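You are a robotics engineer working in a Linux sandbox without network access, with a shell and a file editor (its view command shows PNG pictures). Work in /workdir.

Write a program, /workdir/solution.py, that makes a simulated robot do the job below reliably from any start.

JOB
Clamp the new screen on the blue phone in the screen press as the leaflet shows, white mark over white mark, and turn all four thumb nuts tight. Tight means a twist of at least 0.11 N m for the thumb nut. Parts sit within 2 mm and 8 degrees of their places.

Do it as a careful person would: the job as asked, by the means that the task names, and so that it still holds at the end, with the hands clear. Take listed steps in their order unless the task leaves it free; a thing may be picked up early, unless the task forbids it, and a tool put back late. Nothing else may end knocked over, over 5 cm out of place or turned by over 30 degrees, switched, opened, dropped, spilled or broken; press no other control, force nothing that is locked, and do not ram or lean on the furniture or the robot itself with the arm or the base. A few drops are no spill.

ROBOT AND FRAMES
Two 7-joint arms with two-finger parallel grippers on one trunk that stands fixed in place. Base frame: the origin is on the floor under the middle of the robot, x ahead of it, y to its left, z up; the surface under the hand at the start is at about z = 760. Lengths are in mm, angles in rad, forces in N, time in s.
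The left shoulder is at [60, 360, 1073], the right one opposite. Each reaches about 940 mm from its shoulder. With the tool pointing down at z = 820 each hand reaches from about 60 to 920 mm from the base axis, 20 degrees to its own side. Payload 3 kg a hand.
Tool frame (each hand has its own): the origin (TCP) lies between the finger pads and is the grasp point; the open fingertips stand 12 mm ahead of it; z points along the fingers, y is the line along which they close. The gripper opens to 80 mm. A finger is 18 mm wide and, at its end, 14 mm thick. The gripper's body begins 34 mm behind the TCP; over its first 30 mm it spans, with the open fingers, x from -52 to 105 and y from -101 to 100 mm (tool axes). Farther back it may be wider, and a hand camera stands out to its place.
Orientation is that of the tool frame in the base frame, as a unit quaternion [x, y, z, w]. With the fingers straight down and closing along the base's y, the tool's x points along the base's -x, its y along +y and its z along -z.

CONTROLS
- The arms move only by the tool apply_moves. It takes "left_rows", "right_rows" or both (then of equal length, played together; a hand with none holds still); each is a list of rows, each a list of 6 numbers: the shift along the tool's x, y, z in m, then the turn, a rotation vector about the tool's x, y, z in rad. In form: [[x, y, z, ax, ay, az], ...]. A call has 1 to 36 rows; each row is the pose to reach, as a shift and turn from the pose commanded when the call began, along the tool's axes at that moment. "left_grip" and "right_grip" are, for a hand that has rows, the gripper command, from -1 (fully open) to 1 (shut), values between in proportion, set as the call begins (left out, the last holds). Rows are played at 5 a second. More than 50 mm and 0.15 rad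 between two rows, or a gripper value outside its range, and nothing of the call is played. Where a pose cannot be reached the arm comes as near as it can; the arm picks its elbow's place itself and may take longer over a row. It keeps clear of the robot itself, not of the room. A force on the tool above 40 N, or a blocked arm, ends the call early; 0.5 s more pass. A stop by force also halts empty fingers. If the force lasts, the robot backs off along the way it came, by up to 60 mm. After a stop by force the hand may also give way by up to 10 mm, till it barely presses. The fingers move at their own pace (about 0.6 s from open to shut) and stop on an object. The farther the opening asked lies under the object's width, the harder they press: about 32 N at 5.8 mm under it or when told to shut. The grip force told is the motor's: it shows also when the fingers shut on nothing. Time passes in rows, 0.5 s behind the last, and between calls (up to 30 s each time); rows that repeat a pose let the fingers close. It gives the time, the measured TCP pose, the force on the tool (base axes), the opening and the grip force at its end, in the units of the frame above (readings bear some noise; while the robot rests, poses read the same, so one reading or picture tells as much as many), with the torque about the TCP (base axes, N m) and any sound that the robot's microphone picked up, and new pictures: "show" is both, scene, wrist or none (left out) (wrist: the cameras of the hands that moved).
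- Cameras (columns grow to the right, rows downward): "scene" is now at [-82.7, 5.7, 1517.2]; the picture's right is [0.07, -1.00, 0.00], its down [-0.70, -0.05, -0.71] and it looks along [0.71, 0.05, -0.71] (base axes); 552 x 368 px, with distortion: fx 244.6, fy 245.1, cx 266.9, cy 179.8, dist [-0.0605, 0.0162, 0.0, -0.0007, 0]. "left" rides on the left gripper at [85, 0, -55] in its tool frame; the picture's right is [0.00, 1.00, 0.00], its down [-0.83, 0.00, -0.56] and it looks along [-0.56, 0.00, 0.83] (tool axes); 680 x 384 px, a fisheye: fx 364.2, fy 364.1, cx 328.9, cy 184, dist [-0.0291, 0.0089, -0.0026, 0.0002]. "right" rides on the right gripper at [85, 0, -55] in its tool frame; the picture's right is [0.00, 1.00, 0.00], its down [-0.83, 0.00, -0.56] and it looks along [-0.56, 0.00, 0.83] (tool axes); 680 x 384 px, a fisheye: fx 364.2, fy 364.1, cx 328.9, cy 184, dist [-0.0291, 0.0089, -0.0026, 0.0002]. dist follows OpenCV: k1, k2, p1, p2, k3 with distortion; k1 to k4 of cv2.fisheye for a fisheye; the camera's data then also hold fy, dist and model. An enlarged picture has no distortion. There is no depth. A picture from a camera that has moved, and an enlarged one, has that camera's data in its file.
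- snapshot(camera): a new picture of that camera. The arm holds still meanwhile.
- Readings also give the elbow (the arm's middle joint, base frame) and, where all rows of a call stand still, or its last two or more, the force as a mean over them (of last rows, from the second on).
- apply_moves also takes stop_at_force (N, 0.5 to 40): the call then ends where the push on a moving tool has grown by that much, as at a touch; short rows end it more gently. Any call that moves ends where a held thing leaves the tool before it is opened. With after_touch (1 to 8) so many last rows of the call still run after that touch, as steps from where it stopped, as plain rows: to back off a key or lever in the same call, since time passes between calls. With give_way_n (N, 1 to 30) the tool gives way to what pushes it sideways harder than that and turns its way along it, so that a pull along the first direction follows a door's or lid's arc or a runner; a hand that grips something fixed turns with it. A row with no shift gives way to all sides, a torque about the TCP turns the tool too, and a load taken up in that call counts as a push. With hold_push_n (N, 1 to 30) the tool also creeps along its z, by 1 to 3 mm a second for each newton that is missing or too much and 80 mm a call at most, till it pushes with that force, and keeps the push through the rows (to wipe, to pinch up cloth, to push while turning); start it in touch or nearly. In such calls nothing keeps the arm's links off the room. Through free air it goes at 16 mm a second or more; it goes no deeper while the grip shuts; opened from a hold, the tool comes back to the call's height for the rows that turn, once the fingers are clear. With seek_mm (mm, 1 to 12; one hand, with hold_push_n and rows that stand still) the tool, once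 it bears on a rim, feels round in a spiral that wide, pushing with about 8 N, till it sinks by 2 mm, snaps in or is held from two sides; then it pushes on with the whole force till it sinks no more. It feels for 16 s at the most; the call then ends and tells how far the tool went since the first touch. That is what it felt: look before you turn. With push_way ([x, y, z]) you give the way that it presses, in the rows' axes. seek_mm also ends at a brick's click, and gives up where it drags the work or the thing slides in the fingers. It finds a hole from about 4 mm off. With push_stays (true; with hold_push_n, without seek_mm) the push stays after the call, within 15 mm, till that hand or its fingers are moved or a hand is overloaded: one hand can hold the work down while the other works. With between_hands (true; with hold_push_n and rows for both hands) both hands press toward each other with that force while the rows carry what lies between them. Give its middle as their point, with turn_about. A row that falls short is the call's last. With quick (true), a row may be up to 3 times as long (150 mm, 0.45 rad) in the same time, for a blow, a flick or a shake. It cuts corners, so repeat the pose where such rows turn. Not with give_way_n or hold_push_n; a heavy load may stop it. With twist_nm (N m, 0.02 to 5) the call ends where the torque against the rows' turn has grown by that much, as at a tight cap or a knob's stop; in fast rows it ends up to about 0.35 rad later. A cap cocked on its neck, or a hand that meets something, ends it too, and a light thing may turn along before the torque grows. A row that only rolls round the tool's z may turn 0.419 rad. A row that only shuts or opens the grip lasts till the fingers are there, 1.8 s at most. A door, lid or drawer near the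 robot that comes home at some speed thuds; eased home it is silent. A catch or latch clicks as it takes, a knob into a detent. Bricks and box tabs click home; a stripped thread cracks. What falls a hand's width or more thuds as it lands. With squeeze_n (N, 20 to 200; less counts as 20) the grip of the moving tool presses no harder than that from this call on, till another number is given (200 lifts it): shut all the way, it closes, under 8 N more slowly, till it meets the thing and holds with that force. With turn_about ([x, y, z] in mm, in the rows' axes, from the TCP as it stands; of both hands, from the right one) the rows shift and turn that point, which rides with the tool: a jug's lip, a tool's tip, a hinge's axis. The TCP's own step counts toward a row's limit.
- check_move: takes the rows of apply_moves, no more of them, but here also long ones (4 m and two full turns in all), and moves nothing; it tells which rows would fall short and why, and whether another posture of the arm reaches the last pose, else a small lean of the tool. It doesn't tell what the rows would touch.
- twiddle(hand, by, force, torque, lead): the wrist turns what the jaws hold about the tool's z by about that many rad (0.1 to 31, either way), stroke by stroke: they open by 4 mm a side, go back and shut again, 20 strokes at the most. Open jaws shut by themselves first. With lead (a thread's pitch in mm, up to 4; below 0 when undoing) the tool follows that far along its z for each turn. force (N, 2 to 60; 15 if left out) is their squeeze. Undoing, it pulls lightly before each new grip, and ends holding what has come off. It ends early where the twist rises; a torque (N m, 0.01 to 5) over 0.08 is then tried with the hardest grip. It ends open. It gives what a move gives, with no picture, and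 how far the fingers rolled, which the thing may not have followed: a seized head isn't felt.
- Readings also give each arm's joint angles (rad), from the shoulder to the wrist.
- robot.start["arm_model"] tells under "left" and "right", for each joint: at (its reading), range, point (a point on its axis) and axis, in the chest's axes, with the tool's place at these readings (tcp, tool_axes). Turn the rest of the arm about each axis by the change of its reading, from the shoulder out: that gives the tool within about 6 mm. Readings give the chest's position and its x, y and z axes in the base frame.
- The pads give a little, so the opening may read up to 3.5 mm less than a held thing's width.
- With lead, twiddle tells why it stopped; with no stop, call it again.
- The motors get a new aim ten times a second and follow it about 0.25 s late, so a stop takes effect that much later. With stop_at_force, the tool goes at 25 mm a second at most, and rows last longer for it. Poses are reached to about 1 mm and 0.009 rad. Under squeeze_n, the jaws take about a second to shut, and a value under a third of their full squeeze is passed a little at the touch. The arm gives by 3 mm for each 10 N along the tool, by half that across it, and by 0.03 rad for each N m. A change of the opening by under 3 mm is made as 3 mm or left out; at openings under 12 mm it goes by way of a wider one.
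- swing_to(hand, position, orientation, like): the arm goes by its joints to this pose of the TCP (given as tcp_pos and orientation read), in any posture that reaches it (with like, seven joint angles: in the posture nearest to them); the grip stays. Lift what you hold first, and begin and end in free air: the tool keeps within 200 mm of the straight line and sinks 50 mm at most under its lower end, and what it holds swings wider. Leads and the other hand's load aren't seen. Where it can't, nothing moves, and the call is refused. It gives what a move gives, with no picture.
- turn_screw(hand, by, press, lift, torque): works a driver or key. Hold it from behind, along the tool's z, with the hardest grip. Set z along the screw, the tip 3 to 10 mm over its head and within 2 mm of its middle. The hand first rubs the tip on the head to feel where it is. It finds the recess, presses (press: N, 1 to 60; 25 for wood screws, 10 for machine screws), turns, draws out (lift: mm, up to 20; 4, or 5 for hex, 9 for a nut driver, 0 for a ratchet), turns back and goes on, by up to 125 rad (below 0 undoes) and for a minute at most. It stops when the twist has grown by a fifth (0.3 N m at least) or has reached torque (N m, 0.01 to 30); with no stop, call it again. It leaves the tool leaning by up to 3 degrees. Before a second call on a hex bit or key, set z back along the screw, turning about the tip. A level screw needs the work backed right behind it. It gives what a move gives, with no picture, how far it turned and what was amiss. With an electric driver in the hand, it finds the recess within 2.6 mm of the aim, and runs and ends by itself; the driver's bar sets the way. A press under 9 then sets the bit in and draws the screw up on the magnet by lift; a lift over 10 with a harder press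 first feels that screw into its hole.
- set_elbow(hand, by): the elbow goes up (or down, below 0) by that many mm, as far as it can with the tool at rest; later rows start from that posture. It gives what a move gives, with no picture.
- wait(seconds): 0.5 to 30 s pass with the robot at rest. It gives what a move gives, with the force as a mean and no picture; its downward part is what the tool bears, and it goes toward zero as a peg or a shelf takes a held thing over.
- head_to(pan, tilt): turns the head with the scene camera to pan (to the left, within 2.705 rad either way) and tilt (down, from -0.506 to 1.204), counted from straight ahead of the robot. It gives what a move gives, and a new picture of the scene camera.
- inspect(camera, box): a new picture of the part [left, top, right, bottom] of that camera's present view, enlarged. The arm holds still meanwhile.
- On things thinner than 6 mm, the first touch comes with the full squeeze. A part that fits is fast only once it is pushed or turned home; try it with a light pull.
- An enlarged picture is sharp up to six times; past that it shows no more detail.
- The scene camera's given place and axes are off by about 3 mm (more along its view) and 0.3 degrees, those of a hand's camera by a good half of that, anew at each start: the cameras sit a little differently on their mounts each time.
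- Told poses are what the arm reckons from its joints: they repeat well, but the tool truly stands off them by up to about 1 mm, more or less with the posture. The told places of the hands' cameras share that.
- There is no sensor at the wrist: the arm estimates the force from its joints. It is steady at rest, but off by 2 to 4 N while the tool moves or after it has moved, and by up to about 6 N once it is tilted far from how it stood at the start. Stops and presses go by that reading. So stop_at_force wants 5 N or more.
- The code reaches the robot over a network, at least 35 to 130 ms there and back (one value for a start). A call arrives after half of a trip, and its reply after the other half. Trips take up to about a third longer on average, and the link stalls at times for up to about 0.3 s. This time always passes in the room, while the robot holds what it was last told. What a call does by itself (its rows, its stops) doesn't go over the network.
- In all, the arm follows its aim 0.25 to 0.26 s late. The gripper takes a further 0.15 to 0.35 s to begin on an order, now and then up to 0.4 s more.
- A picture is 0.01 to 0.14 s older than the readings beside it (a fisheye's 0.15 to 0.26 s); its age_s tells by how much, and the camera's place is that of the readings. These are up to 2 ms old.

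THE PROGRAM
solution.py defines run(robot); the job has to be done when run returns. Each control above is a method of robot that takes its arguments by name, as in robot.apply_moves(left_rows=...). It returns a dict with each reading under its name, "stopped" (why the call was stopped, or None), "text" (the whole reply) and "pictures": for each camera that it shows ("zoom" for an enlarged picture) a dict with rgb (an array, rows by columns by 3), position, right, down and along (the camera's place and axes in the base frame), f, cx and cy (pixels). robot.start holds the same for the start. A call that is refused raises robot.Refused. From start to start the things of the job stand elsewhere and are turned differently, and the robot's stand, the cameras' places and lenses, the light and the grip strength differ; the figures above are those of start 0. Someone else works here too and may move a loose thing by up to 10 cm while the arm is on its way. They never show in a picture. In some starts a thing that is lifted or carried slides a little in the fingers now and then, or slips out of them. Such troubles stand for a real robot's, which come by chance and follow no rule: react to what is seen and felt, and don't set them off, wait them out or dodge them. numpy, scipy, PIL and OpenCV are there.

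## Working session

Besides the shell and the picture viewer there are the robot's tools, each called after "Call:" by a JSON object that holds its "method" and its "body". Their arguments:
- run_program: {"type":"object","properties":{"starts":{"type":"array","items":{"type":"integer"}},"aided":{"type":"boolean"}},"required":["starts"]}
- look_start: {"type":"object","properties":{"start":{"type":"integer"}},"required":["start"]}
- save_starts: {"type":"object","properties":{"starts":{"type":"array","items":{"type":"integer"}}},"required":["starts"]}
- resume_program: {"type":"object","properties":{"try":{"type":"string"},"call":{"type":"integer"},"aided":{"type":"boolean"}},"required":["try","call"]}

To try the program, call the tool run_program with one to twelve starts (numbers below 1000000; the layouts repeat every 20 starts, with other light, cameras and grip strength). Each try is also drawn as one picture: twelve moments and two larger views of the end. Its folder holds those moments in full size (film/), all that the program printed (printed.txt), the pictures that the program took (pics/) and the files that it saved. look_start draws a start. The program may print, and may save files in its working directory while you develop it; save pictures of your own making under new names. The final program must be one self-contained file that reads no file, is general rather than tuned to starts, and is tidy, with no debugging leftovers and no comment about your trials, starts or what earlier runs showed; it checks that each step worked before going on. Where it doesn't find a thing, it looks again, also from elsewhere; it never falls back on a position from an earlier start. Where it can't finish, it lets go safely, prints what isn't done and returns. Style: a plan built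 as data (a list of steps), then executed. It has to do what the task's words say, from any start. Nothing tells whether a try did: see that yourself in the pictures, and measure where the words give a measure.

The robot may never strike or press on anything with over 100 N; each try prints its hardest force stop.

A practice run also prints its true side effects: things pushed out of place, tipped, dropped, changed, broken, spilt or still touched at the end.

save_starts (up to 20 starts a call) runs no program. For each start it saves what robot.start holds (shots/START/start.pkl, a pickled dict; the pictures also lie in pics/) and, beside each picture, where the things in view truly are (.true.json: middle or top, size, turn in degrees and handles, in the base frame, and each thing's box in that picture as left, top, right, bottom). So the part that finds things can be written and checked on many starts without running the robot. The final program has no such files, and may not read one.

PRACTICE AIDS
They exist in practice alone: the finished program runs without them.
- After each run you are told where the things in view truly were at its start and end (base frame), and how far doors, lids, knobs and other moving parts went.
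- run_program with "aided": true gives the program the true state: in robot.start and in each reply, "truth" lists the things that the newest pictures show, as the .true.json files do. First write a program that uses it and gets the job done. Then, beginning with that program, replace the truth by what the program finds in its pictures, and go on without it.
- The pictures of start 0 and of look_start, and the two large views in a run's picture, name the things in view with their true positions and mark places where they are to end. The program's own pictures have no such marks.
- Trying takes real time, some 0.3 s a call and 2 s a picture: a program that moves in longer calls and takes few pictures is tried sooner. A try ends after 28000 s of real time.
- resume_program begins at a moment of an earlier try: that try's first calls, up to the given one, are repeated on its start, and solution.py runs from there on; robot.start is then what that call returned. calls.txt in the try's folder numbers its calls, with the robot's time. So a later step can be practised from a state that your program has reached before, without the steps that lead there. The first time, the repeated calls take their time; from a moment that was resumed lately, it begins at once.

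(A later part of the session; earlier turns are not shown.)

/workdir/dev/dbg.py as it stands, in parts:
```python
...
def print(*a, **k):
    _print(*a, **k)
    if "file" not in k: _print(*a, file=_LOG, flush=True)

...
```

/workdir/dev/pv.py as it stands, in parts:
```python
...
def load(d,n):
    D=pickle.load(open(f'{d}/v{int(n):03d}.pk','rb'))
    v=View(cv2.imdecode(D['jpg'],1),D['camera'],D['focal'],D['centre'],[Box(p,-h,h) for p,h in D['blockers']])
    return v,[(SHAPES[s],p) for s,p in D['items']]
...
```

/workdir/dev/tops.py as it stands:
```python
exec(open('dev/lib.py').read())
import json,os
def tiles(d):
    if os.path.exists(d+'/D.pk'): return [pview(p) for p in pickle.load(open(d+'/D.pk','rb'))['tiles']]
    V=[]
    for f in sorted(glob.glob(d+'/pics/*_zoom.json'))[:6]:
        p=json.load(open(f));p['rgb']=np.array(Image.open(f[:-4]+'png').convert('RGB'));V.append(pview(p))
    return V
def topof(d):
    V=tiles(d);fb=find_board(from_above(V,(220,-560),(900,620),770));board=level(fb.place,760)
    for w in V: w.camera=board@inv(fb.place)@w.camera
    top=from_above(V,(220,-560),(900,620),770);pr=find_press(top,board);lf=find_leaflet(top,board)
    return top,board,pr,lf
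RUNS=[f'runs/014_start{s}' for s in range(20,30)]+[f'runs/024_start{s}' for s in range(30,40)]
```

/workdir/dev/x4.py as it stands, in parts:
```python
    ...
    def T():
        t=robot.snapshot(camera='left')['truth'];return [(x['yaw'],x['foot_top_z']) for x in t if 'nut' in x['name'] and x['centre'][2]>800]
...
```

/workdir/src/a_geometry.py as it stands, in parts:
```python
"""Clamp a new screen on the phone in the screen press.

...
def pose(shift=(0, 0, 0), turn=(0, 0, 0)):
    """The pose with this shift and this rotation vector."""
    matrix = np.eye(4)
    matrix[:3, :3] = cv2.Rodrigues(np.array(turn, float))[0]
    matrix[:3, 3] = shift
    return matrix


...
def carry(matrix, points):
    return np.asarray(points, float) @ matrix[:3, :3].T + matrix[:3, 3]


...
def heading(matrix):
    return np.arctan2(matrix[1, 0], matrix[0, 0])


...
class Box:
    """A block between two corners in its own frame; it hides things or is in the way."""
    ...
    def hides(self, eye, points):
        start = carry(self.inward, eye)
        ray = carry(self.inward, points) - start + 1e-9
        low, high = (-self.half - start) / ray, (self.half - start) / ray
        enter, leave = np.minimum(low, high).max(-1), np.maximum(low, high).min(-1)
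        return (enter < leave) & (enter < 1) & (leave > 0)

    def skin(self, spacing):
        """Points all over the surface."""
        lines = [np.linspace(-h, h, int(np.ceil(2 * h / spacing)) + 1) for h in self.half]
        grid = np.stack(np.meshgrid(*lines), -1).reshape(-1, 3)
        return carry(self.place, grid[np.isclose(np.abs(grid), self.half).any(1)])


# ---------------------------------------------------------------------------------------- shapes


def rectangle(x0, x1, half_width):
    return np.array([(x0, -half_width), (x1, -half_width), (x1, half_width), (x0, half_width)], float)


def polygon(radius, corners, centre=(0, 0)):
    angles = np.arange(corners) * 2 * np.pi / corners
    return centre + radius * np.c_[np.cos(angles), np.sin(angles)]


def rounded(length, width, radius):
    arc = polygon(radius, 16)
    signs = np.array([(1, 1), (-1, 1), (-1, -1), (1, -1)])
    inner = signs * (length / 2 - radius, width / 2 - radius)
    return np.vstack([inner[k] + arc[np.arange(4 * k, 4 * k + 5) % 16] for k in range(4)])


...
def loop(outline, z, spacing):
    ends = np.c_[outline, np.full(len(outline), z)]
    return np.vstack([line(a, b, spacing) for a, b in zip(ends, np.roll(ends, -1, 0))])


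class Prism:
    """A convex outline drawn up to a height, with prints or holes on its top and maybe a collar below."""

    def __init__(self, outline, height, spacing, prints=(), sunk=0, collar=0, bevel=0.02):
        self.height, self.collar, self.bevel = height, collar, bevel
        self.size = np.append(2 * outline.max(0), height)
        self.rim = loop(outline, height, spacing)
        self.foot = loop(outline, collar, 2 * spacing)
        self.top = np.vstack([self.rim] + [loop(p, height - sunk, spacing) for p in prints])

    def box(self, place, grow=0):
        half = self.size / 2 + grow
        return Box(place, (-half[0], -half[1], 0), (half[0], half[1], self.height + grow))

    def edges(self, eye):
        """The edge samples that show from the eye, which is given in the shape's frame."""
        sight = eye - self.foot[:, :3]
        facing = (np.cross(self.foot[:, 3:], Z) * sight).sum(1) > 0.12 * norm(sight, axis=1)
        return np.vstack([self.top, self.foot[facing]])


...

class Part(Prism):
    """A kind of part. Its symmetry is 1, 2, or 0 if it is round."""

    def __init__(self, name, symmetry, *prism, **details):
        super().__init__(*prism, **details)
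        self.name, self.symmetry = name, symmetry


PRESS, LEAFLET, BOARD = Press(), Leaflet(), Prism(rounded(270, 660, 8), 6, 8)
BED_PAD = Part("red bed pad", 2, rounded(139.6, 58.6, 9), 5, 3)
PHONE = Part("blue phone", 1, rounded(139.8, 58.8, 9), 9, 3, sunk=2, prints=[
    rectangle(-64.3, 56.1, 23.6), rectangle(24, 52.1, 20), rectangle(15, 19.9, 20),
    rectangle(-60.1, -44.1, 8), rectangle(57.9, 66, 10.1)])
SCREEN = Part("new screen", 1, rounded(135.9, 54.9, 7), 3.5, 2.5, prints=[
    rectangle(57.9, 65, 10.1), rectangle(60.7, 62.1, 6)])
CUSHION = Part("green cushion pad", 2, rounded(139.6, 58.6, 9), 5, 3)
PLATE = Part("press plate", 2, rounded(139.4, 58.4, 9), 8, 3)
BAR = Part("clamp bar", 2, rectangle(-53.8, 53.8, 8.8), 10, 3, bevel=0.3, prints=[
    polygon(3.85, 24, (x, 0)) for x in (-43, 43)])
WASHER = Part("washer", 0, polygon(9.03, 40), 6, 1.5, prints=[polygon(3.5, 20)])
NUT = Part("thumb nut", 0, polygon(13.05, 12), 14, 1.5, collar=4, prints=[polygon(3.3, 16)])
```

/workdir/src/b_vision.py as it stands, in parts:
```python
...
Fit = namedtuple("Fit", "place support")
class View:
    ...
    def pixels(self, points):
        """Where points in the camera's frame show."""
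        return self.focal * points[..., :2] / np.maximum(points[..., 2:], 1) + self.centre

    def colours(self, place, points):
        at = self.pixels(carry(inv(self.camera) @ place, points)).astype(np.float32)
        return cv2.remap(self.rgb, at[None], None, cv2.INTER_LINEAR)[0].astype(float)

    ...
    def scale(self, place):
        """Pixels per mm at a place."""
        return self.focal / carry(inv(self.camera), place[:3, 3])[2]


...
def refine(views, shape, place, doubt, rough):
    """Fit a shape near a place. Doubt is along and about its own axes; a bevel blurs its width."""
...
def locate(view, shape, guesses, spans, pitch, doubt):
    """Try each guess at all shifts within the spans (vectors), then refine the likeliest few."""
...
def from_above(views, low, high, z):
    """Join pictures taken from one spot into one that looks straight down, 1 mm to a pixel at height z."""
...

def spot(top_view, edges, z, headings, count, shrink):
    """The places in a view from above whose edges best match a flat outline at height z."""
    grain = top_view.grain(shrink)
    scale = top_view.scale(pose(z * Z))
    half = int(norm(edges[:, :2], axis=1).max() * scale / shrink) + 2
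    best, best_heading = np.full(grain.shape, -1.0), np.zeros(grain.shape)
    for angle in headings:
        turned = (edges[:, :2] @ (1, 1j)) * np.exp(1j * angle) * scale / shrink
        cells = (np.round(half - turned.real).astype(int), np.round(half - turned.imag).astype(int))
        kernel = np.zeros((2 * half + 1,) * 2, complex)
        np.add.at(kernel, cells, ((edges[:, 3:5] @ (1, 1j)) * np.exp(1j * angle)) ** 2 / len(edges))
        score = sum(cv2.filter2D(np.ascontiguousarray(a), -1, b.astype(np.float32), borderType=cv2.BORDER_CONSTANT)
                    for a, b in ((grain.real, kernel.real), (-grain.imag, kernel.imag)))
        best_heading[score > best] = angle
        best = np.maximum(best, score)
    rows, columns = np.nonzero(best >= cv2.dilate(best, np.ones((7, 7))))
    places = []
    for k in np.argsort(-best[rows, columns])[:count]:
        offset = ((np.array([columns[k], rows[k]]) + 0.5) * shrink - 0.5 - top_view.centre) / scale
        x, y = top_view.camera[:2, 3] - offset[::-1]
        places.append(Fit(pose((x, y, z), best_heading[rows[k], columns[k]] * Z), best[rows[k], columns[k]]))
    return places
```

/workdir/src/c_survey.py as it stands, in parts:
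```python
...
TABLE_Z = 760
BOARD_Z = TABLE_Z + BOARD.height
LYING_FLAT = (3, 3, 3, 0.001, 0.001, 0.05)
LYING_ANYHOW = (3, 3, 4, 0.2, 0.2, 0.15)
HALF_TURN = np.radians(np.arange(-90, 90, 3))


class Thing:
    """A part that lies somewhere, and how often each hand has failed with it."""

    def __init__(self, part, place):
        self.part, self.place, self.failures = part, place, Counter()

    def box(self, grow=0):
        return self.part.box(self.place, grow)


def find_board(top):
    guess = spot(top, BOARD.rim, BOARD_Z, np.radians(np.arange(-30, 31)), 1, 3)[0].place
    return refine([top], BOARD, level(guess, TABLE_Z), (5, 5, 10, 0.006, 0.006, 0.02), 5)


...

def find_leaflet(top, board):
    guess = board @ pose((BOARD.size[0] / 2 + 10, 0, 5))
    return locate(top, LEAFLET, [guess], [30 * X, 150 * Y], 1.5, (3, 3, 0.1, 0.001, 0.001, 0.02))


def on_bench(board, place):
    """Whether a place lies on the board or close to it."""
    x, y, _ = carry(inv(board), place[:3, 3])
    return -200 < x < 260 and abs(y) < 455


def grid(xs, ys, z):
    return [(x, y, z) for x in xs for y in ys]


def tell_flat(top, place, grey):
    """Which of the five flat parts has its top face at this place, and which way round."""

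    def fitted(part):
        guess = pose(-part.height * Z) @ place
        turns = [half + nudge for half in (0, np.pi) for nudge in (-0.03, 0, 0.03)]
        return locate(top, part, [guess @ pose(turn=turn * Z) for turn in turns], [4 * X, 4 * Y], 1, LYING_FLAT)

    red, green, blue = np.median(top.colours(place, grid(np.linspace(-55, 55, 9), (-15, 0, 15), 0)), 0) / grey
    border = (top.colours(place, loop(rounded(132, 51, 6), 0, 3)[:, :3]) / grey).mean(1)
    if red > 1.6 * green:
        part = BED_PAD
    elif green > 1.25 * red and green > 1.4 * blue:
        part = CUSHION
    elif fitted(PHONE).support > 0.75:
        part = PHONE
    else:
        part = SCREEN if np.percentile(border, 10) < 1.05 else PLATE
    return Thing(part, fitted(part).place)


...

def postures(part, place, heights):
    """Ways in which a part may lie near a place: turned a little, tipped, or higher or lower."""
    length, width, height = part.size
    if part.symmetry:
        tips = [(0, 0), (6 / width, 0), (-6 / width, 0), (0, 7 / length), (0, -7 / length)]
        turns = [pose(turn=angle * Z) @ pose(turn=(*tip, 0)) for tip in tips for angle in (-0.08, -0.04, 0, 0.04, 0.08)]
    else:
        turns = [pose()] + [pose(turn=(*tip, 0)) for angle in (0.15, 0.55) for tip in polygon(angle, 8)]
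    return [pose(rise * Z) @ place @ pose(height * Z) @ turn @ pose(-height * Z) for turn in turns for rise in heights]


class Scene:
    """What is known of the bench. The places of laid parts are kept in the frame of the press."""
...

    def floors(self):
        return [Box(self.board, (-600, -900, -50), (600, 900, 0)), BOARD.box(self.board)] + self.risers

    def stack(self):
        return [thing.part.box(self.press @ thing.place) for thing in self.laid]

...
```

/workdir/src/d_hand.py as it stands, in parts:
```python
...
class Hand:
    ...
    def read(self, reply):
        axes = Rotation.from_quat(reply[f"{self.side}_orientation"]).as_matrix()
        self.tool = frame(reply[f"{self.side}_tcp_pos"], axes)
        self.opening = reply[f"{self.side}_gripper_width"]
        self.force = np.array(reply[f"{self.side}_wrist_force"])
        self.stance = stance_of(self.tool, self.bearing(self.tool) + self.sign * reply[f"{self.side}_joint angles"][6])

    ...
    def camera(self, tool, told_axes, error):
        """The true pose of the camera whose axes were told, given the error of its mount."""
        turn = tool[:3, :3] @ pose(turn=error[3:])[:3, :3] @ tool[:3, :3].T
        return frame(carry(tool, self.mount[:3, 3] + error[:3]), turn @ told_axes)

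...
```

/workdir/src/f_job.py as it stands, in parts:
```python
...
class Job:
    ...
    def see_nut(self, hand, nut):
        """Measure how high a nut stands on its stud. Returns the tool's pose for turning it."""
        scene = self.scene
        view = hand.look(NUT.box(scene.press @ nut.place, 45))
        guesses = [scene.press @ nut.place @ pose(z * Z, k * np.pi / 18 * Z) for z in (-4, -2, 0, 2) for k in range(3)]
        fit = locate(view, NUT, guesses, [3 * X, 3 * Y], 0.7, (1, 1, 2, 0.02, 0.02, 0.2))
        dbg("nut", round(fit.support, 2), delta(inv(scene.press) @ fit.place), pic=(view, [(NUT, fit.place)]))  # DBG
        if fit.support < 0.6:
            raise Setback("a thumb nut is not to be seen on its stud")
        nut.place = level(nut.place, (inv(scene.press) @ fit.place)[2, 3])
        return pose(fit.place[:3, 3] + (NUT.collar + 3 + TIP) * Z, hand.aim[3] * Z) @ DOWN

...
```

```bash
cd /workdir && python3 - <<'E'
import re,glob,numpy as np
for f in sorted(glob.glob('runs/02[34]_*/log.txt')):
    step='';out=[]
    for l in open(f):
        if l.startswith('=='): step=' '.join(l.split()[2:-4])[-18:]
        if l.startswith('  load'):
            a,b=l.split('|');n=lambda s:[float(x) for x in re.findall(r'-?\d+\.\d*',s)]
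            a,b=n(a),n(b);c=b if b[0]>a[0]+.08 else a
            if np.abs(c[1:4]).max()>1.6 or np.abs(c[4:6]).max()>3.5 or c[0]<.6: out.append(f'{step}: {c}')
        if l.startswith('  down') and float(l.split()[1])>0: out.append(step+l.strip()[:50])
    print(f[5:16],*out,sep='\n   ')
E
grep -h -B1 -A1 "^check" runs/024_start3[0468]/log.txt | grep "^check" | awk '{print}' | cut -c1-80 | head -64 | paste - - | column -t -s$'\t' | head -32
```

```text
023_start22
   ay the cushion paddown 1.8 [-0.18  0.23  1.82] [-1.4 -1.2  0.5]
   lay the left bardown 7.2 [ 0.66 -0.58  7.1 ] [2.1 1.1 1.7]
   lay the left bardown 2.3 [ 0.59 -0.06  2.19] [-0.6 -2.   3.2]
   he far left washer: [1.0, -2.22, 0.04, 2.7, -2.3, 1.5, 0.1]
   e far right washer: [1.0, -0.96, 0.48, 2.58, 4.1, 1.2, -0.1]
   e near left washer: [0.98, -1.29, -0.14, 2.12, -2.7, 0.9, 0.0]
   ft nut on its studdown 0.5 [ 0.05 -0.18  0.48] [1.4 0.8 1.7]
   ht nut on its studdown 0.6 [0.14 0.22 0.53] [ 1.3 -0.6  1.2]
   ht nut on its studdown 0.2 [ 0.01  0.2  -0.14] [0.4 1.  1.2]
   ft nut on its studdown 3.8 [-0.08  0.87  3.71] [-0.1 -0.2  2.4]
   ft nut on its studdown 4.8 [ 0.57 -0.13  4.72] [-0.4 -0.5  1.1]
   ft nut on its studdown 3.7 [0.21 0.24 3.68] [-0.4 -1.   2.4]
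   ft nut on its studdown 5.2 [-0.25 -0.12  5.24] [-0.5  0.   0.2]
   ft nut on its studdown 4.9 [0.58 0.35 4.89] [-0.6  0.8 -0.3]
   ft nut on its studdown 4.6 [ 0.2  -0.21  4.63] [-0.4 -0.1  0.9]
   ft nut on its studdown 5.6 [-0.4  -0.35  5.58] [ 0.3  0.  -0.9]
   ft nut on its studdown 5.4 [-0.04  0.39  5.36] [-0.5  1.4  0.3]
023_start27
   ay the cushion paddown 2.3 [0.5  0.32 2.17] [ 0.2 -1.  -0.8]
   he far left washer: [0.9, -0.25, 0.4, 1.86, 1.1, 0.5, 0.0]
   ft nut on its studdown 0.3 [0.08 0.17 0.25] [-1.2 -1.1  0.5]
   ht nut on its studdown 0.1 [ 0.09 -0.    0.07] [-1.4 -1.6  2.1]
024_start30
   he far left washerdown 12.1 [-0.08 -0.2  12.08] [ 1.1  0.1 -0.9]
   ht nut on its studdown 0.4 [-0.3  -0.07  0.32] [0.9 1.  2.2]
   ft nut on its studdown 0.9 [0.26 0.12 0.86] [-0.3 -1.4  1. ]
024_start31
   lay the phonedown 1.7 [ 0.1  -0.71  1.53] [-0.4 -0.8  1.4]
   e far right washer: [0.95, 1.68, 0.46, 0.53, -1.4, -0.5, 0.5]
   ht nut on its studdown 0.7 [-0.4  -0.34  0.39] [-1.4 -3.2  0. ]
   ht nut on its studdown 0.4 [-0.22 -0.12  0.28] [-0.2 -0.4  1.2]
   ft nut on its studdown 0.3 [-0.21 -0.05  0.2 ] [-0.2 -1.2  1.8]
024_start32
024_start33
024_start34
   ay the press platedown 1.8 [ 0.34 -0.07  1.78] [-2.6  1.  -2.8]
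   ft nut on its studdown 0.7 [0.08 0.03 0.67] [-0.3 -0.8  0.6]
   ht nut on its studdown 0.6 [ 0.13 -0.    0.55] [-0.6  0.8  0.2]
   ht nut on its studdown 0.5 [-0.21  0.2   0.36] [-4.  -1.  -1.3]
   ft nut on its studdown 0.8 [-0.46 -0.07  0.71] [-0.1  0.6  0.4]
024_start35
024_start36
   he far left washer: [0.97, -1.1, 0.19, 2.42, -1.7, 0.0, 0.1]
    near right washerdown 13.4 [ 0.14  0.38 13.43] [-2.1  0.  -0.1]
   e far right washer: [1.0, 0.78, 0.02, 2.06, 3.4, 0.2, 0.0]
   e near left washerdown 13.4 [ 0.51  0.8  13.32] [ 0.1 -0.8  0.5]
   e near left washer: [1.0, -0.04, -0.67, 0.5, -6.3, 1.6, -0.1]
   ht nut on its studdown 0.3 [-0.15  0.14  0.23] [-1.3  0.2  0.9]
   ht nut on its studdown 0.6 [-0.45  0.1   0.38] [-3.2  0.6  1.8]
   ft nut on its studdown 1.0 [0.32 0.37 0.87] [-1.  1.  1.]
024_start37
   lay the phone: [0.93, 0.25, 0.41, -4.62, 0.5, -0.1, 0.2]
   lay the phonedown 1.6 [ 0.15 -0.59  1.44] [0.5 0.3 1.5]
024_start38
   ay the cushion paddown 7.4 [0.14 0.11 7.37] [ 0.1  1.6 -0.7]
   ay the cushion paddown 7.6 [0.47 0.17 7.6 ] [ 0.8  0.8 -0.7]
   ft nut on its studdown 1.0 [-0.39  0.15  0.92] [ 0.8 -0.6  0.4]
   ht nut on its studdown 0.5 [ 0.05 -0.1   0.5 ] [ 0.  -1.2  0.1]
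   ht nut on its studdown 0.5 [0.26 0.35 0.2 ] [ 1.6 -1.8 -2.8]
   ft nut on its studdown 1.0 [ 0.24 -0.16  0.97] [-1.2  2.2  0.2]
024_start39
   lay the phonedown 1.5 [0.2  0.37 1.44] [0.6 0.5 1. ]bash: column: command not found
```

```bash
cd /workdir && grep -E "^(twiddle|nut|==.*(nut|ight))" runs/023_start27/log.txt | tail -62 | cut -c1-210; grep twiddle runs/023_start27/replies.txt | tail -2 | cut -c1-700
```

```text
nut 0.99 [42.71 39.14 61.24] [0.2 0.5 4.4] #66
== 16 set the near right nut on its stud call 353 clock 562.4 
== 17 run the near right nut down call 377 clock 590.7 
nut 1.0 [-42.99 -40.05  64.93] [-0.3 -0.3 -3.4] #72
twiddle 24.7 0.06 19.373 7 None [523.5  100.2  846.6   -4.48   0.01  -0.01] 665.6 
twiddle 5.3 0.06 5.323 5 None [523.3  100.   846.4   -3.5    0.01  -0.01] 703.1 
nut 0.98 [-43.37 -40.31  62.08] [0.1 0.2 1. ] #73
nut 0.98 [-43.57 -39.67  61.73] [-0.1 -0.2  0.8] #74
twiddle 4.6 0.06 4.608 4 None [523.8   99.8  845.7   -2.25   0.01   0.01] 744.3 
nut 0.98 [-42.96 -39.46  61.27] [ 0.5 -0.6  8.4] #75
== 18 set the far right nut on its stud call 400 clock 746.4 
== 19 run the far right nut down call 424 clock 773.3 
nut 1.0 [ 42.89 -40.23  65.67] [-0.6 -0.7  8. ] #81
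twiddle 29.4 0.06 7.261 10 None [609.8   99.2  850.1   -1.75   0.01   0.01] 848.2 
twiddle 22.1 0.06 7.784 12 None [610.1  100.1  850.    -2.17   0.01   0.01] 925.5 
twiddle 14.3 0.06 14.329 6 None [609.6  100.5  849.3   -3.94   0.01   0.01] 979.1 
nut 0.97 [ 43.05 -41.21  61.24] [-0.3 -0.2 36. ] #82
== 20 set the near left nut on its stud call 437 clock 981.2 
== 21 run the near left nut down call 461 clock 1007.9 
nut 0.99 [-43.64  40.12  64.87] [-0.2 -0.3  5. ] #88
twiddle 24.3 0.06 10.856 10 None [523.7  180.1  848.8   -2.21   0.01   0.01] 1088.0 
twiddle 13.5 0.06 6.231 10 None [523.7  180.   848.2   -2.13   0.02  -0.  ] 1153.5 
twiddle 7.2 0.06 7.226 5 None [522.6  179.8  847.2   -3.06   0.01  -0.  ] 1192.7 
nut 0.95 [-44.84  40.23  60.81] [ 0.1  0.1 27.1] #89
== 22 turn the far left nut to 0.06 N m call 474 clock 1194.8 
nut 0.97 [41.94 40.21 60.87] [-0.7 -0.3  3.9] #90
twiddle 18.8 0.06 7.261 10 None [609.5  180.1  845.4   -1.75  -0.    -0.01] 1273.2 
twiddle 11.6 0.06 1.065 4 the twist at the wrist rose to the torque asked for [609.5  180.2  845.    -2.89  -0.    -0.01] 1297.9 
== 23 turn the near right nut to 0.06 N m call 484 clock 1298.9 
nut 0.95 [-43.66 -39.94  60.1 ] [-0.4 -0.4  8.7] #91
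twiddle 18.8 0.06 4.782 10 the twist at the wrist rose to the torque asked for [523.6  100.2  844.5    0.71   0.    -0.  ] 1372.1 
== 24 turn the far right nut to 0.06 N m call 493 clock 1373.1 
nut 0.99 [ 41.97 -39.47  60.98] [-0.5 -0.7  7.2] #92
twiddle 18.8 0.06 6.632 10 None [609.5   99.9  845.8   -1.13   0.     0.  ] 1448.8 
twiddle 12.2 0.06 5.009 7 the twist at the wrist rose to the torque asked for [609.4  100.1  845.7   -2.11   0.01  -0.  ] 1498.6 
== 25 turn the near left nut to 0.06 N m call 503 clock 1499.6 
nut 0.97 [-43.06  39.23  60.14] [-0.6 -0.7 -3. ] #93
twiddle 18.8 0.06 0.506 2 the twist at the wrist rose to the torque asked for [523.8  178.1  844.6   -1.49  -0.     0.  ] 1523.2 
== 26 turn the far left nut to 0.16 N m call 512 clock 1524.2 
nut 0.98 [41.98 39.96 60.12] [-0.5 -0.3  3.3] #94
twiddle 18.8 0.16 5.864 4 the twist at the wrist rose to the torque asked for [609.5  180.2  845.3   -2.51   0.01  -0.01] 1562.5 
== 27 turn the near right nut to 0.16 N m call 521 clock 1563.5 
nut 0.96 [-44.9  -39.21  61.27] [ 0.1  0.3 15.3] #95
twiddle 18.8 0.16 5.568 6 the twist at the wrist rose to the torque asked for [523.2  100.2  846.    -3.92   0.     0.  ] 1614.0 
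== 28 turn the far right nut to 0.16 N m call 530 clock 1614.9 
nut 1.0 [ 41.82 -39.58  59.04] [-0.6 -0.7  8.1] #96
twiddle 18.8 0.16 0.401 2 the twist at the wrist rose to the torque asked for [609.7   99.7  844.7   -1.32   0.     0.  ] 1640.9 
== 29 turn the near left nut to 0.16 N m call 540 clock 1641.8 
nut 0.99 [-44.33  40.94  61.96] [ 0.2  0.1 14.1] #97
twiddle 18.8 0.16 10.036 6 the twist at the wrist rose to the torque asked for [523.3  180.2  845.    -1.4   -0.     0.01] 1699.0 
== 30 turn the far left nut to 0.16 N m call 549 clock 1700.0 
nut 1.0 [41.73 40.84 60.06] [-0.1  0.1  1. ] #98
twiddle 18.8 0.16 0.035 2 the twist at the wrist rose to the torque asked for [609.4  180.   845.4   -0.92  -0.    -0.  ] 1720.1 
== 31 turn the near right nut to 0.16 N m call 558 clock 1721.1 
nut 0.99 [-44.73 -39.14  60.32] [ 0.2  0.2 18. ] #99
twiddle 18.8 0.16 1.117 3 the twist at the wrist rose to the torque asked for [523.5  100.3  845.2   -2.52   0.     0.  ] 1743.7 
== 32 turn the far right nut to 0.16 N m call 567 clock 1744.7 
nut 1.0 [ 41.8  -39.63  59.01] [-0.6 -0.7 12.7] #100
twiddle 18.8 0.16 0.524 2 the twist at the wrist rose to the torque asked for [609.2  99.9 844.6  -1.3   0.    0. ] 1767.8 
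== 33 turn the near left nut to 0.16 N m call 576 clock 1768.8 
nut 1.0 [-44.29  40.71  60.2 ] [ 0.  -0.   0.8] #101
twiddle 18.8 0.16 2.269 3 the twist at the wrist rose to the torque asked for [523.2  180.   844.8   -2.11   0.     0.  ] 1795.1 
575 twiddle {'hand': 'left', 'by': 18.84955592153876, 'force': 15, 'torque': 0.16, 'lead': 1.0} 1767.8 [609.2  99.9 844.6] [ 0.4 -2.   0. ] 39.7 [ 0.01  0.56  0.45  1.99 -0.37  0.68 -0.62] fingers rolled: 0.524 | strokes: 2 | stopped: the twist at the wrist rose to the torque asked for
584 twiddle {'hand': 'left', 'by': 18.84955592153876, 'force': 15, 'torque': 0.16, 'lead': 1.0} 1795.1 [523.2 180.  844.8] [-2.9 -0.5 -0.6] 38.6 [-0.28  0.33  0.61  2.4  -0.39  0.51 -1.47] fingers rolled: 2.269 | strokes: 3 | stopped: the twist at the wrist rose to the torque asked for
```

```bash
cd /workdir && ls dev; grep -l hold_push dev/*.py | head; cat $(grep -l hold_push dev/*.py | tail -1) | head -50; grep -h hold_push runs/02[0-2]*/replies.txt | cut -c1-330 | head -6
```

```text
cal0.py
cal1.py
cal2.py
cal3.py
collect011.py
crop.py
dbg.py
fix.pk
fix2.pk
lib.py
pv.py
s1.py
s2.py
s3.py
t1.py
t2.py
t3.py
t4.py
t5.py
t6.py
t7.py
t8.py
t9.py
tops.py
v0.py
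x1.py
x2.py
x3.py
x4.py
dev/collect011.py
import numpy as np, cv2, json, pickle
from PIL import Image
from scipy.spatial.transform import Rotation as Rot
np.set_printoptions(precision=2,suppress=True,linewidth=200)
DOWN=np.array([[-1.,0,0],[0,1,0],[0,0,-1]])
def RV(v): return Rot.from_rotvec(v).as_matrix()
def Rz(a): return RV([0,0,a])
def wrap(a): return (a+np.pi)%(2*np.pi)-np.pi
def project(p,X):
    X=np.asarray(X,float);d=X-p['position'];c=np.stack([d@p['right'],d@p['down'],d@p['along']],-1)
    m=p.get('model');z=np.maximum(c[...,2],1e-6)
    if m=='fisheye':
        r=np.hypot(c[...,0],c[...,1]);t=np.arctan2(r,c[...,2]);k=p['dist'];t2=t*t
        s=t*(1+t2*(k[0]+t2*(k[1]+t2*(k[2]+t2*k[3]))))/np.maximum(r,1e-9);x=c[...,0]*s;y=c[...,1]*s
    else:
        x=c[...,0]/z;y=c[...,1]/z
    return np.stack([p['f']*x+p['cx'],p.get('fy',p['f'])*y+p['cy']],-1)
def box(c,h): return np.array([[c[0]+a*h[0],c[1]+b*h[1],c[2]+d*h[2]] for a in(-1,1) for b in(-1,1) for d in(-1,1)],float)
class Arm:
    def __init__(s,robot,side):
        s.r=robot;s.side=side;s.sg=1 if side=='left' else -1;s.read(robot.start);s.rebase()
    def read(s,o):
        s.o=o
        s.p=np.array(o[s.side+'_tcp_pos'],float);s.R=Rot.from_quat(o[s.side+'_orientation']).as_matrix()
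        s.w=o[s.side+'_gripper_width'];s.F=np.array(o[s.side+'_wrist_force']);s.q=o[s.side+'_joint angles']
        z=s.R[:,2];ax=np.cross([0,0,-1],z);n=np.linalg.norm(ax);s.tilt=ax*(np.arcsin(min(n,1))/n if n>1e-9 else 1)
        x=RV(-s.tilt)@s.R[:,0];y=np.arctan2(-x[1],-x[0]);g=np.arctan2(s.p[1]-360*s.sg,s.p[0]-60)+s.sg*s.q[6]
        s.yaw=g+wrap(y-g)
    def go(s,p,yaw=None,tilt=(0,0,0),step=40,hold=0,width=None,quiet=False,**kw):
        p=np.array(p,float);yaw=s.cyaw if yaw is None else yaw;tilt=np.array(tilt,float)
        n=max(1,int(np.ceil(max(np.linalg.norm(p-s.cp)/step,(abs(yaw-s.cyaw)+np.linalg.norm(tilt-s.ctilt))/0.14))))
        rows=[];R0=RV(s.ctilt)@Rz(s.cyaw)@DOWN
        for k in range(1,n+1):
            t=k/n;R=RV(s.ctilt+(tilt-s.ctilt)*t)@Rz(s.cyaw+(yaw-s.cyaw)*t)@DOWN
            rows.append(list(R0.T@(p-s.cp)*t/1000)+list(Rot.from_matrix(R0.T@R).as_rotvec()))
        a={s.side+'_rows':rows+rows[-1:]*hold}
        if width is not None: a[s.side+'_grip']=float(np.clip(1-width/40,-1,1))
        o=s.r.apply_moves(**a,**kw);s.read(o)
        g=1 if (o['stopped'] or np.linalg.norm(s.p-p)>3 or 'hold_push_n' in kw) else 0.15
        s.cp=p+g*(s.p-p);s.cyaw=yaw+g*(s.yaw-yaw);s.ctilt=tilt+g*(s.tilt-tilt)
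        if not quiet: print(s.side,'go',p,'err',s.p-p,'ang',(s.yaw-yaw)*1000//1,(s.tilt-tilt)[:2]*1000,'F',s.F,'w',s.w,o[s.side+'_grasp_force'],extra(o))
        return o
    def rebase(s): s.cp=s.p.copy();s.cyaw=s.yaw;s.ctilt=s.tilt.copy()
    def settle(s,p,yaw=None,tilt=(0,0,0),tol=0.3):
        p=np.array(p,float);q=p.copy()
        for k in range(10):
            s.go(q,yaw,tilt,quiet=True,step=10)
            e=s.p-p
            if np.hypot(*e[:2])<tol: break
            q=p+[0,0,0.8*(k%2)];q[:2]-=0.4*e[:2]
```

```bash
cd /workdir && cat dev/x3.py | head -40; grep -h -A3 -m1 hold_push runs/01[6-9]*/replies.txt runs/02[0-2]*/replies.txt | cut -c1-300 | head -12
```

```text
def run(robot):
    robot=Spy(robot)
    o=robot.wait(seconds=.5);s=robot.snapshot(camera='left');robot.start=dict(o,pictures=s['pictures'])
    h=Hand(robot,'left')
    def T(tag):
        t=robot.snapshot(camera='left')['truth']
        print(tag,[(x['name'][-6:],x['centre'],x['yaw'],x['tilt'],x['foot_top_z']) for x in t if x['name'][-6:] in('screen',' phone')])
    def at(x,y,z): return np.array([567+x,-10+y,z+12,-1.571,0,0])
    def press(x,y,zs,slide=None):
        h.go(at(x,y,806));r=[]
        for z in zs:
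            h.move([at(x,y,z)]*3,step=4);o=robot.wait(seconds=.5);h.read(o)
            r.append((z,round(float(h.stance[2]-12),2),round(float(h.force[2]),1)))
        print((x,y),r)
        if slide:
            for d in slide:
                h.move([at(x+d[0],y+d[1],z)]*3,step=1);o=robot.wait(seconds=.5);h.read(o);print('   slide',d,h.stance[:3]-at(x,y,0)[:3],h.force)
        h.go(at(x,y,830));slide and T('  ->')
    g=np.array([567.5,-10.7,811,*h.stance[3:]]);h.go(g);h.rest()
    for k in range(6):
        e=g-h.stance
        if norm(e[:2])<.25: break
        h.go(h.aim+e*[.7,.7,0,0,0,0]);h.rest()
    print(h.stance);h.grip(63);print(h.stance);h.go(at(0,0,840));T('placed');h.grip(0)
    press(0,50,(798,));press(0,-50,(797.5,))
    press(0,0,(797.5,795,792))
    press(0,50,(798,));press(0,-50,(797.5,))
    h.camera_error=np.array([0.33,-0.36,1.6,0,-.003,.001]);T('now');n=0
    for yaw,sg in((-1.571,1),(1.571,-1)):
        for x,y in ((24,64),(-24,64),(0,66)):
            a=np.array([568+x,-9+sg*(y-62),850,yaw,sg*-0.25,0]);a[1]+=0
            h.go(np.array([*h.aim[:2],870,*h.aim[3:]]),np.array([*a[:2],870,*a[3:]]),a)
            v=h.look(Box(pose((568+x,-9+sg*y,796)),(-11,-11,0),(11,11,1)));Image.fromarray(v.rgb).save(f'c{n}.png');n+=1
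```

```bash
cd /workdir && cp -r src dev/src_v1 && python3 - <<'E'
import re
def sub(f,a,b,n=1):
    s=open(f).read();assert s.count(a)>=1,(f,a);assert n==0 or s.count(a)==n,(f,a,s.count(a));open(f,'w').write(s.replace(a,b))
def between(f,a,b,new):
    s=open(f).read();i=s.index(a);j=s.index(b,i) if b else len(s);open(f,'w').write(s[:i]+new+s[j:])
A,B,C,D,E_,F,G=[f'src/{n}.py' for n in'a_geometry b_vision c_survey d_hand e_planner f_job g_plan'.split()]

# geometry
sub(A,"from scipy.spatial.transform","from scipy.optimize import linear_sum_assignment\nfrom scipy.spatial.transform")
sub(A,'''        return carry(self.place, grid[np.isclose(np.abs(grid), self.half).any(1)])
''','''        return carry(self.place, grid[np.isclose(np.abs(grid), self.half).any(1)])


class Drum(Box):
    """The upright cylinder within such a block."""

    def distance(self, points):
        inside = carry(self.inward, points)
        over = np.stack([norm(inside[..., :2], axis=-1), np.abs(inside[..., 2])], -1) - self.half[1:]
        return norm(np.maximum(over, 0), axis=-1) + np.minimum(over.max(-1), 0)
''')
sub(A,'''convex outline drawn up to a height, with prints or holes on its top and maybe a collar below."""
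''','''convex outline drawn up to a height, with prints or holes on its top and maybe a collar below."""

    solid = Box
''')
sub(A,"self.height, self.collar, self.bevel = height, collar, bevel","self.height, self.sunk, self.collar, self.bevel = height, sunk, collar, bevel")
sub(A,"return Box(place, (-half[0], -half[1], 0)","return self.solid(place, (-half[0], -half[1], 0)")
between(A,"class Part(Prism):","PRESS, LEAFLET",'''class Part(Prism):
    """A kind of part, of which there are so many. Its symmetry is 1, 2, or 0 if it is round."""

    def __init__(self, name, count, symmetry, *prism, **details):
        super().__init__(*prism, **details)
        self.name, self.count, self.symmetry = name, count, symmetry
        self.solid = Box if symmetry else Drum


''')
for n,c in(("red bed pad",1),("blue phone",1),("new screen",1),("green cushion pad",1),("press plate",1),("clamp bar",2),("washer",4),("thumb nut",4)):
    sub(A,f'Part("{n}", ',f'Part("{n}", {c}, ')

# vision
between(B,"def spot(",None,'''def spot(top_view, edges, guesses, count, shrink):
    """The places in a view from above where edges match best. Each guess gives a height and a posture."""
    grain = top_view.grain(shrink)
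    planes = np.ascontiguousarray(grain.real), np.ascontiguousarray(-grain.imag)
    middle = edges[:, 2].mean() * Z
    best, winner = np.full(grain.shape, -1.0), np.zeros(grain.shape, int)
    for k, guess in enumerate(guesses):
        centre, at, ahead = (top_view.pixels(carry(inv(top_view.camera) @ guess, points))
                             for points in (middle, edges[:, :3], edges[:, :3] + edges[:, 3:]))
        cells = np.round((at - centre) / shrink).astype(int)
        half = np.abs(cells).max()
        kernel = np.zeros((2 * half + 1,) * 2, np.complex64)
        np.add.at(kernel, tuple(half + cells.T[::-1]), np.exp(2j * np.angle((ahead - at) @ (1j, 1))) / len(edges))
        score = sum(cv2.filter2D(plane, -1, weights.copy(), borderType=cv2.BORDER_CONSTANT)
                    for plane, weights in zip(planes, (kernel.real, kernel.imag)))
        winner[score > best] = k
        best = np.maximum(best, score)
    peaks = np.argwhere(best >= cv2.dilate(best, np.ones((7, 7))))
    places = []
    for row, column in sorted(peaks, key=lambda peak: -best[tuple(peak)])[:count]:
        guess = guesses[winner[row, column]]
        top = carry(guess, middle)
        offset = ((np.array([column, row]) + 0.5) * shrink - 0.5 - top_view.centre) / top_view.scale(pose(top))
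        shift = top_view.camera[:2, 3] - offset[::-1] - top[:2]
        places.append(Fit(pose((*shift, 0)) @ guess, best[row, column]))
    return places
''')

# survey
between(C,"def find_board(","def find_leaflet(",'''def turned(z, headings):
    return [pose(z * Z, angle * Z) for angle in headings]


def find_board(top):
    guess = spot(top, BOARD.rim, turned(TABLE_Z, np.radians(np.arange(-30, 31))), 1, 3)[0].place
    return refine([top], BOARD, guess, (5, 5, 10, 0.006, 0.006, 0.02), 5)


def find_press(top, board):
    guesses = [s.place for s in spot(top, PRESS.rim, turned(BOARD_Z, HALF_TURN), 12, 2) if on_bench(board, s.place)]
    fits = [locate(top, PRESS, [guess], [3 * X, 3 * Y], 1, LYING_FLAT) for guess in guesses[:5]]
    return max(fits, key=lambda fit: fit.support, default=Fit(board, 0.0))


''')
between(C,"def tell_flat(","def postures(",'''def tell_apart(top, faces, parts, grey):
    """Share out the flat parts among the top faces that were seen, each the right way round."""

    def likeness(face, part):
        red, green, blue = np.median(top.colours(face, grid(np.linspace(-55, 55, 9), (-15, 0, 15), 0)), 0) / grey
        coloured = BED_PAD if red > 1.6 * green else CUSHION if green > max(1.25 * red, 1.4 * blue) else None
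        guess = pose(-part.height * Z) @ face
        turns = [half + nudge for half in (0, np.pi) for nudge in (-0.03, 0, 0.03)]
        fit = locate(top, part, [guess @ pose(turn=turn * Z) for turn in turns], [4 * X, 4 * Y], 1, LYING_FLAT)
        colour_fits = coloured is (part if part in (BED_PAD, CUSHION) else None)
        return Fit(fit.place, colour_fits * (fit.support + FLAT_PARTS[part]))

    fits = [[likeness(face, part) for part in parts] for face in faces]
    merits = np.reshape([fit.support for row in fits for fit in row], (len(faces), len(parts)))
    return [Thing(parts[k], fits[n][k].place) for n, k in zip(*linear_sum_assignment(-merits)) if merits[n, k] > 0.6]


def find_things(top, scene):
    """The loose parts that lie about flat on the bench in a view from above."""
    grey = np.median(top.colours(scene.board, grid(np.linspace(-120, 120, 13), np.linspace(-310, 310, 31), 6)), 0)
    taken = [LEAFLET.box(scene.leaflet), PRESS.box(scene.press)]

    def spots(shape, edges, headings, shrink, least, suits=lambda place: True):
        for place, support in spot(top, edges, turned(BOARD_Z, headings), 40, shrink):
            free = not any(box.hides(top.camera[:3, 3], carry(place, shape.height * Z)) for box in taken)
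            if support > least and free and on_bench(scene.board, place) and suits(place):
                taken.append(shape.box(place, 3))
                yield place

    def blueness(place, points):
        red, _, blue = np.median(top.colours(place, points), 0) / grey
        return blue / red

    faces = [place @ pose(SLAB.height * Z) for place in spots(SLAB, SLAB.rim, HALF_TURN, 2, 0.8)]
    things = tell_apart(top, faces, [part for part in FLAT_PARTS if part not in scene.kinds(scene.laid)], grey)
    along = grid(np.linspace(-30, 30, 9), (-4, 0, 4), BAR.height)
    things += [Thing(BAR, place) for place in
               spots(BAR, BAR.top, HALF_TURN, 1.5, 0.66, lambda place: blueness(place, along) > 1.7)]
    knob = np.vstack([loop(polygon(12.8, 40), NUT.height - 1, 9), loop(polygon(3.3, 16), NUT.height - 1, 9)])
    for part, edges, radius, least in ((NUT, knob, 8, 0.72), (WASHER, WASHER.top, 6.2, 0.66)):
        ring = loop(polygon(radius, 12), part.height, 9)[:, :3]
        things += [Thing(part, place) for place in
                   spots(part, edges, [0], 1, least, lambda place: blueness(place, ring) < 1.4)]
    return things


def find_fallen(views, part, region):
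    """Fits of a part in any posture within a box, in two views from different places; the best first."""
    if part.symmetry:
        tips = list(product((0, -0.35, 0.35), (0, -0.25, 0.25, -0.5, 0.5)))
        headings = np.arange(0, 2 * np.pi / part.symmetry, 0.06)
    else:
        tips, headings = [(0, 0), *polygon(0.3, 8), *polygon(0.6, 8)], [0]
    guesses = [pose((*region.place[:2, 3], BOARD_Z + rise), angle * Z) @ pose(turn=(*tip, 0))
               for rise in (3, 23, 43, 63) for angle in headings for tip in tips]
    top = from_above(views[:1], region.low, region.high, BOARD_Z + 25)
    fits = []
    for place, _ in spot(top, part.top, guesses, 14, 2 if part.symmetry else 1):
        place = refine(views[:1], part, place, TUMBLED, 5).place
        sight = place[:3, 3] - views[0].camera[:3, 3]
        place = locate(views[1], part, [place], [sight * 45 / norm(sight)], 1.5, TUMBLED).place
        fits.append(refine(views, part, place, TUMBLED, 3))
    return sorted(fits, key=lambda fit: -fit.support)


''')
sub(C,'''HALF_TURN = np''','''TUMBLED = (6, 6, 10, 0.3, 0.3, 0.2)
HALF_TURN = np''')
sub(C,'''

class Thing:''','''SLAB = Prism(rounded(138, 57, 8), 10, 3)
FLAT_PARTS = {BED_PAD: 0.2, PHONE: 0.3, SCREEN: 0.15, CUSHION: 0.2, PLATE: 0}  # with the share of edges that hardly show


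class Thing:''')
sub(C,'''"""A part that lies somewhere, and how often each hand has failed with it."""''','''"""A part that lies somewhere, how often each hand has failed with it, and how far it was screwed on."""''')
sub(C,"self.part, self.place, self.failures = part, place, Counter()","self.part, self.place, self.failures, self.screwed = part, place, Counter(), 0.0")
sub(C,'''    def floors(self):''','''    @staticmethod
    def kinds(things):
        return [thing.part for thing in things]

    def floors(self):''')
E
cat > dev/s2.py <<'E'
exec(open('dev/tops.py').read())
import pickle
for d in RUNS:
    t0=time.time();top,board,pr,lf=topof(d)
    th=find_things(top,Scene(board,lf.place,pr.place))
    s=int(d[-2:]);T=json.load(open(glob.glob(f'shots/{s%20}/pics/*scene.true.json')[0]));T=T if isinstance(T,list) else T[list(T)[0]]
    ph=[t for t in T if 'phone' in t['name']][0]['centre'];off=np.array([ph[0]+62,ph[1]-195])-pr.place[:2,3];r=[]
    for t in th:
        c=carry(t.place,t.part.height/2*Z)[:2]+off;dd,n=min((np.hypot(*(c-q['centre'][:2])),q['name']) for q in T)
        r.append(f"{t.part.name.split()[-1][:2]}{'' if n.split()[-1]==t.part.name.split()[-1] else '!!'+n}:{dd:.0f}"+(f"@{np.degrees(heading(t.place)):.0f}" if t.part.symmetry==1 else ''))
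    print(s,len(th),np.round([pr.support,lf.support],2),' '.join(r),round(time.time()-t0,1))
E
python3 dev/s2.py
```

```text
Traceback (most recent call last):
  File "/workdir/dev/s2.py", line 7, in <module>
    ph=[t for t in T if 'phone' in t['name']][0]['centre'];off=np.array([ph[0]+62,ph[1]-195])-pr.place[:2,3];r=[]
                   ^
TypeError: 'float' object is not iterable
```

```bash
cd /workdir && head -c 700 shots/0/pics/*scene.true.json; echo; python3 -c "
import json,glob
T=json.load(open(glob.glob('shots/0/pics/*scene.true.json')[0]));print(list(T))"
```

```text
{"time_s": 0.0, "things": [{"name": "bed pad", "centre": [741.0, 235.0, 775.0], "size": [140.0, 59.0, 5.0], "yaw": -90.0, "tilt": 0, "foot_top_z": [773.0, 778.0], "box": [215, 160, 246, 171]}, {"name": "screenless phone", "centre": [655.0, 235.0, 771.0], "size": [140.0, 59.0, 9.0], "yaw": -90.0, "tilt": 0, "foot_top_z": [766.0, 775.0], "box": [210, 174, 244, 186]}, {"name": "new screen", "centre": [569.0, 235.0, 775.0], "size": [136.0, 55.0, 4.0], "yaw": -90.0, "tilt": 0, "foot_top_z": [773.0, 776.0], "box": [206, 188, 240, 200]}, {"name": "cushion pad", "centre": [741.0, -155.0, 775.0], "size": [140.0, 59.0, 5.0], "yaw": -90.0, "tilt": 0, "foot_top_z": [773.0, 778.0], "box": [301, 164, 333,
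['time_s', 'things']
```

```bash
cd /workdir && sed -i "s/T=T if isinstance(T,list) else T\[list(T)\[0\]\]/T=T['things']/" dev/s2.py && python3 dev/s2.py
```

```text
20 15 [0.91 1.  ] pl:0 pa:4 pa:3 ph:2@90 sc:4@90 ba:1 ba:1 nu:4 nu:3 nu:3 nu:2 wa:2 wa:2 wa:2 wa:2 8.6
21 15 [0.94 0.99] pl:1 pa:3 pa:3 ph:3@90 sc:2@90 ba:3 ba:1 nu:3 nu:3 nu:4 nu:1 wa:2 wa:2 wa:3 wa:3 8.5
22 15 [0.86 1.  ] pl:1 pa:2 pa:4 ph:2@90 sc:3@90 ba:2 ba:3 nu:3 nu:3 nu:3 nu:4 wa:2 wa:3 wa:1 wa:1 8.4
23 15 [0.91 0.99] pl:1 pa:2 pa:3 ph:1@90 sc:2@90 ba:3 ba:2 nu:3 nu:3 nu:2 nu:3 wa:3 wa:6 wa:5 wa:2 8.2
24 15 [0.91 1.  ] pl:1 pa:1 pa:2 ph:0@90 sc:0@90 ba:1 ba:1 nu:2 nu:2 nu:2 nu:5 wa:1 wa:2 wa:2 wa:2 8.4
25 15 [0.91 0.99] pl:1 pa:2 ph:1@90 pa:2 sc:2@90 ba:3 ba:1 nu:2 nu:3 nu:2 nu:6 wa:2 wa:2 wa:1 wa:2 8.5
26 15 [0.89 0.99] pl:3 pa:2 pa:2 ph:2@90 sc:1@90 ba:2 ba:3 nu:3 nu:2 nu:1 nu:5 wa:1 wa:1 wa:2 wa:2 8.5
27 15 [0.84 1.  ] pl:1 ph:2@90 pa:1 pa:2 sc:2@90 ba:2 ba:1 nu:3 nu:0 nu:2 nu:5 wa:0 wa:3 wa:1 wa:1 8.5
28 15 [0.92 0.99] pl:3 pa:3 pa:1 ph:3@90 sc:3@90 ba:2 ba:2 nu:3 nu:3 nu:6 nu:2 wa:1 wa:2 wa:1 wa:2 8.3
29 15 [0.84 1.  ] pl:0 pa:2 ph:1@90 pa:2 sc:2@90 ba:2 ba:3 nu:2 nu:1 nu:2 nu:2 wa:2 wa:1 wa:2 wa:1 8.3
30 15 [0.91 1.  ] pl:2 pa:2 pa:1 ph:2@90 sc:3@90 ba:0 ba:1 nu:3 nu:3 nu:2 nu:4 wa:2 wa:2 wa:5 wa:2 8.7
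31 15 [0.94 1.  ] pl:1 pa:5 pa:2 ph:5@89 sc:4@89 ba:5 ba:1 nu:3 nu:6 nu:2 nu:7 wa:1 wa:3 wa:4 wa:1 8.7
32 15 [0.93 1.  ] pl:1 pa:2 pa:3 ph:2@90 sc:3@90 ba:3 ba:1 nu:3 nu:4 nu:1 nu:4 wa:1 wa:2 wa:2 wa:2 8.7
33 14 [0.82 1.  ] pl:1 pa:1 pa:3 ph:1@90 sc:1@90 ba:0 ba:4 nu:4 nu:4 nu:4 nu:5 wa:2 wa:1 wa:2 8.7
34 15 [0.96 1.  ] pl:0 pa:3 ph:1@90 pa:3 sc:1@90 ba:1 ba:1 nu:3 nu:3 nu:3 nu:5 wa:2 wa:2 wa:2 wa:2 8.7
35 15 [0.88 0.99] pl:2 pa:1 pa:1 ph:1@90 sc:1@90 ba:1 ba:2 nu:2 nu:2 nu:2 nu:2 wa:1 wa:1 wa:2 wa:2 8.6
36 15 [0.91 1.  ] pl:2 pa:2 pa:4 ph:3@90 sc:2@90 ba:4 ba:1 nu:2 nu:2 nu:3 nu:2 wa:2 wa:2 wa:5 wa:1 8.7
37 15 [0.95 1.  ] pl:1 pa:3 pa:3 ph:2@90 sc:2@90 ba:2 ba:3 nu:3 nu:2 nu:2 nu:2 wa:2 wa:2 wa:3 wa:3 8.8
38 15 [0.85 0.99] pl:1 pa:4 ph:3@90 pa:3 sc:2@90 ba:2 ba:2 nu:3 nu:2 nu:2 nu:2 wa:3 wa:3 wa:4 wa:3 8.8
39 15 [0.85 0.99] pl:1 pa:4 pa:2 ph:3@90 sc:2@90 ba:3 ba:1 nu:4 nu:2 nu:3 nu:3 wa:3 wa:2 wa:3 wa:1 8.8
```

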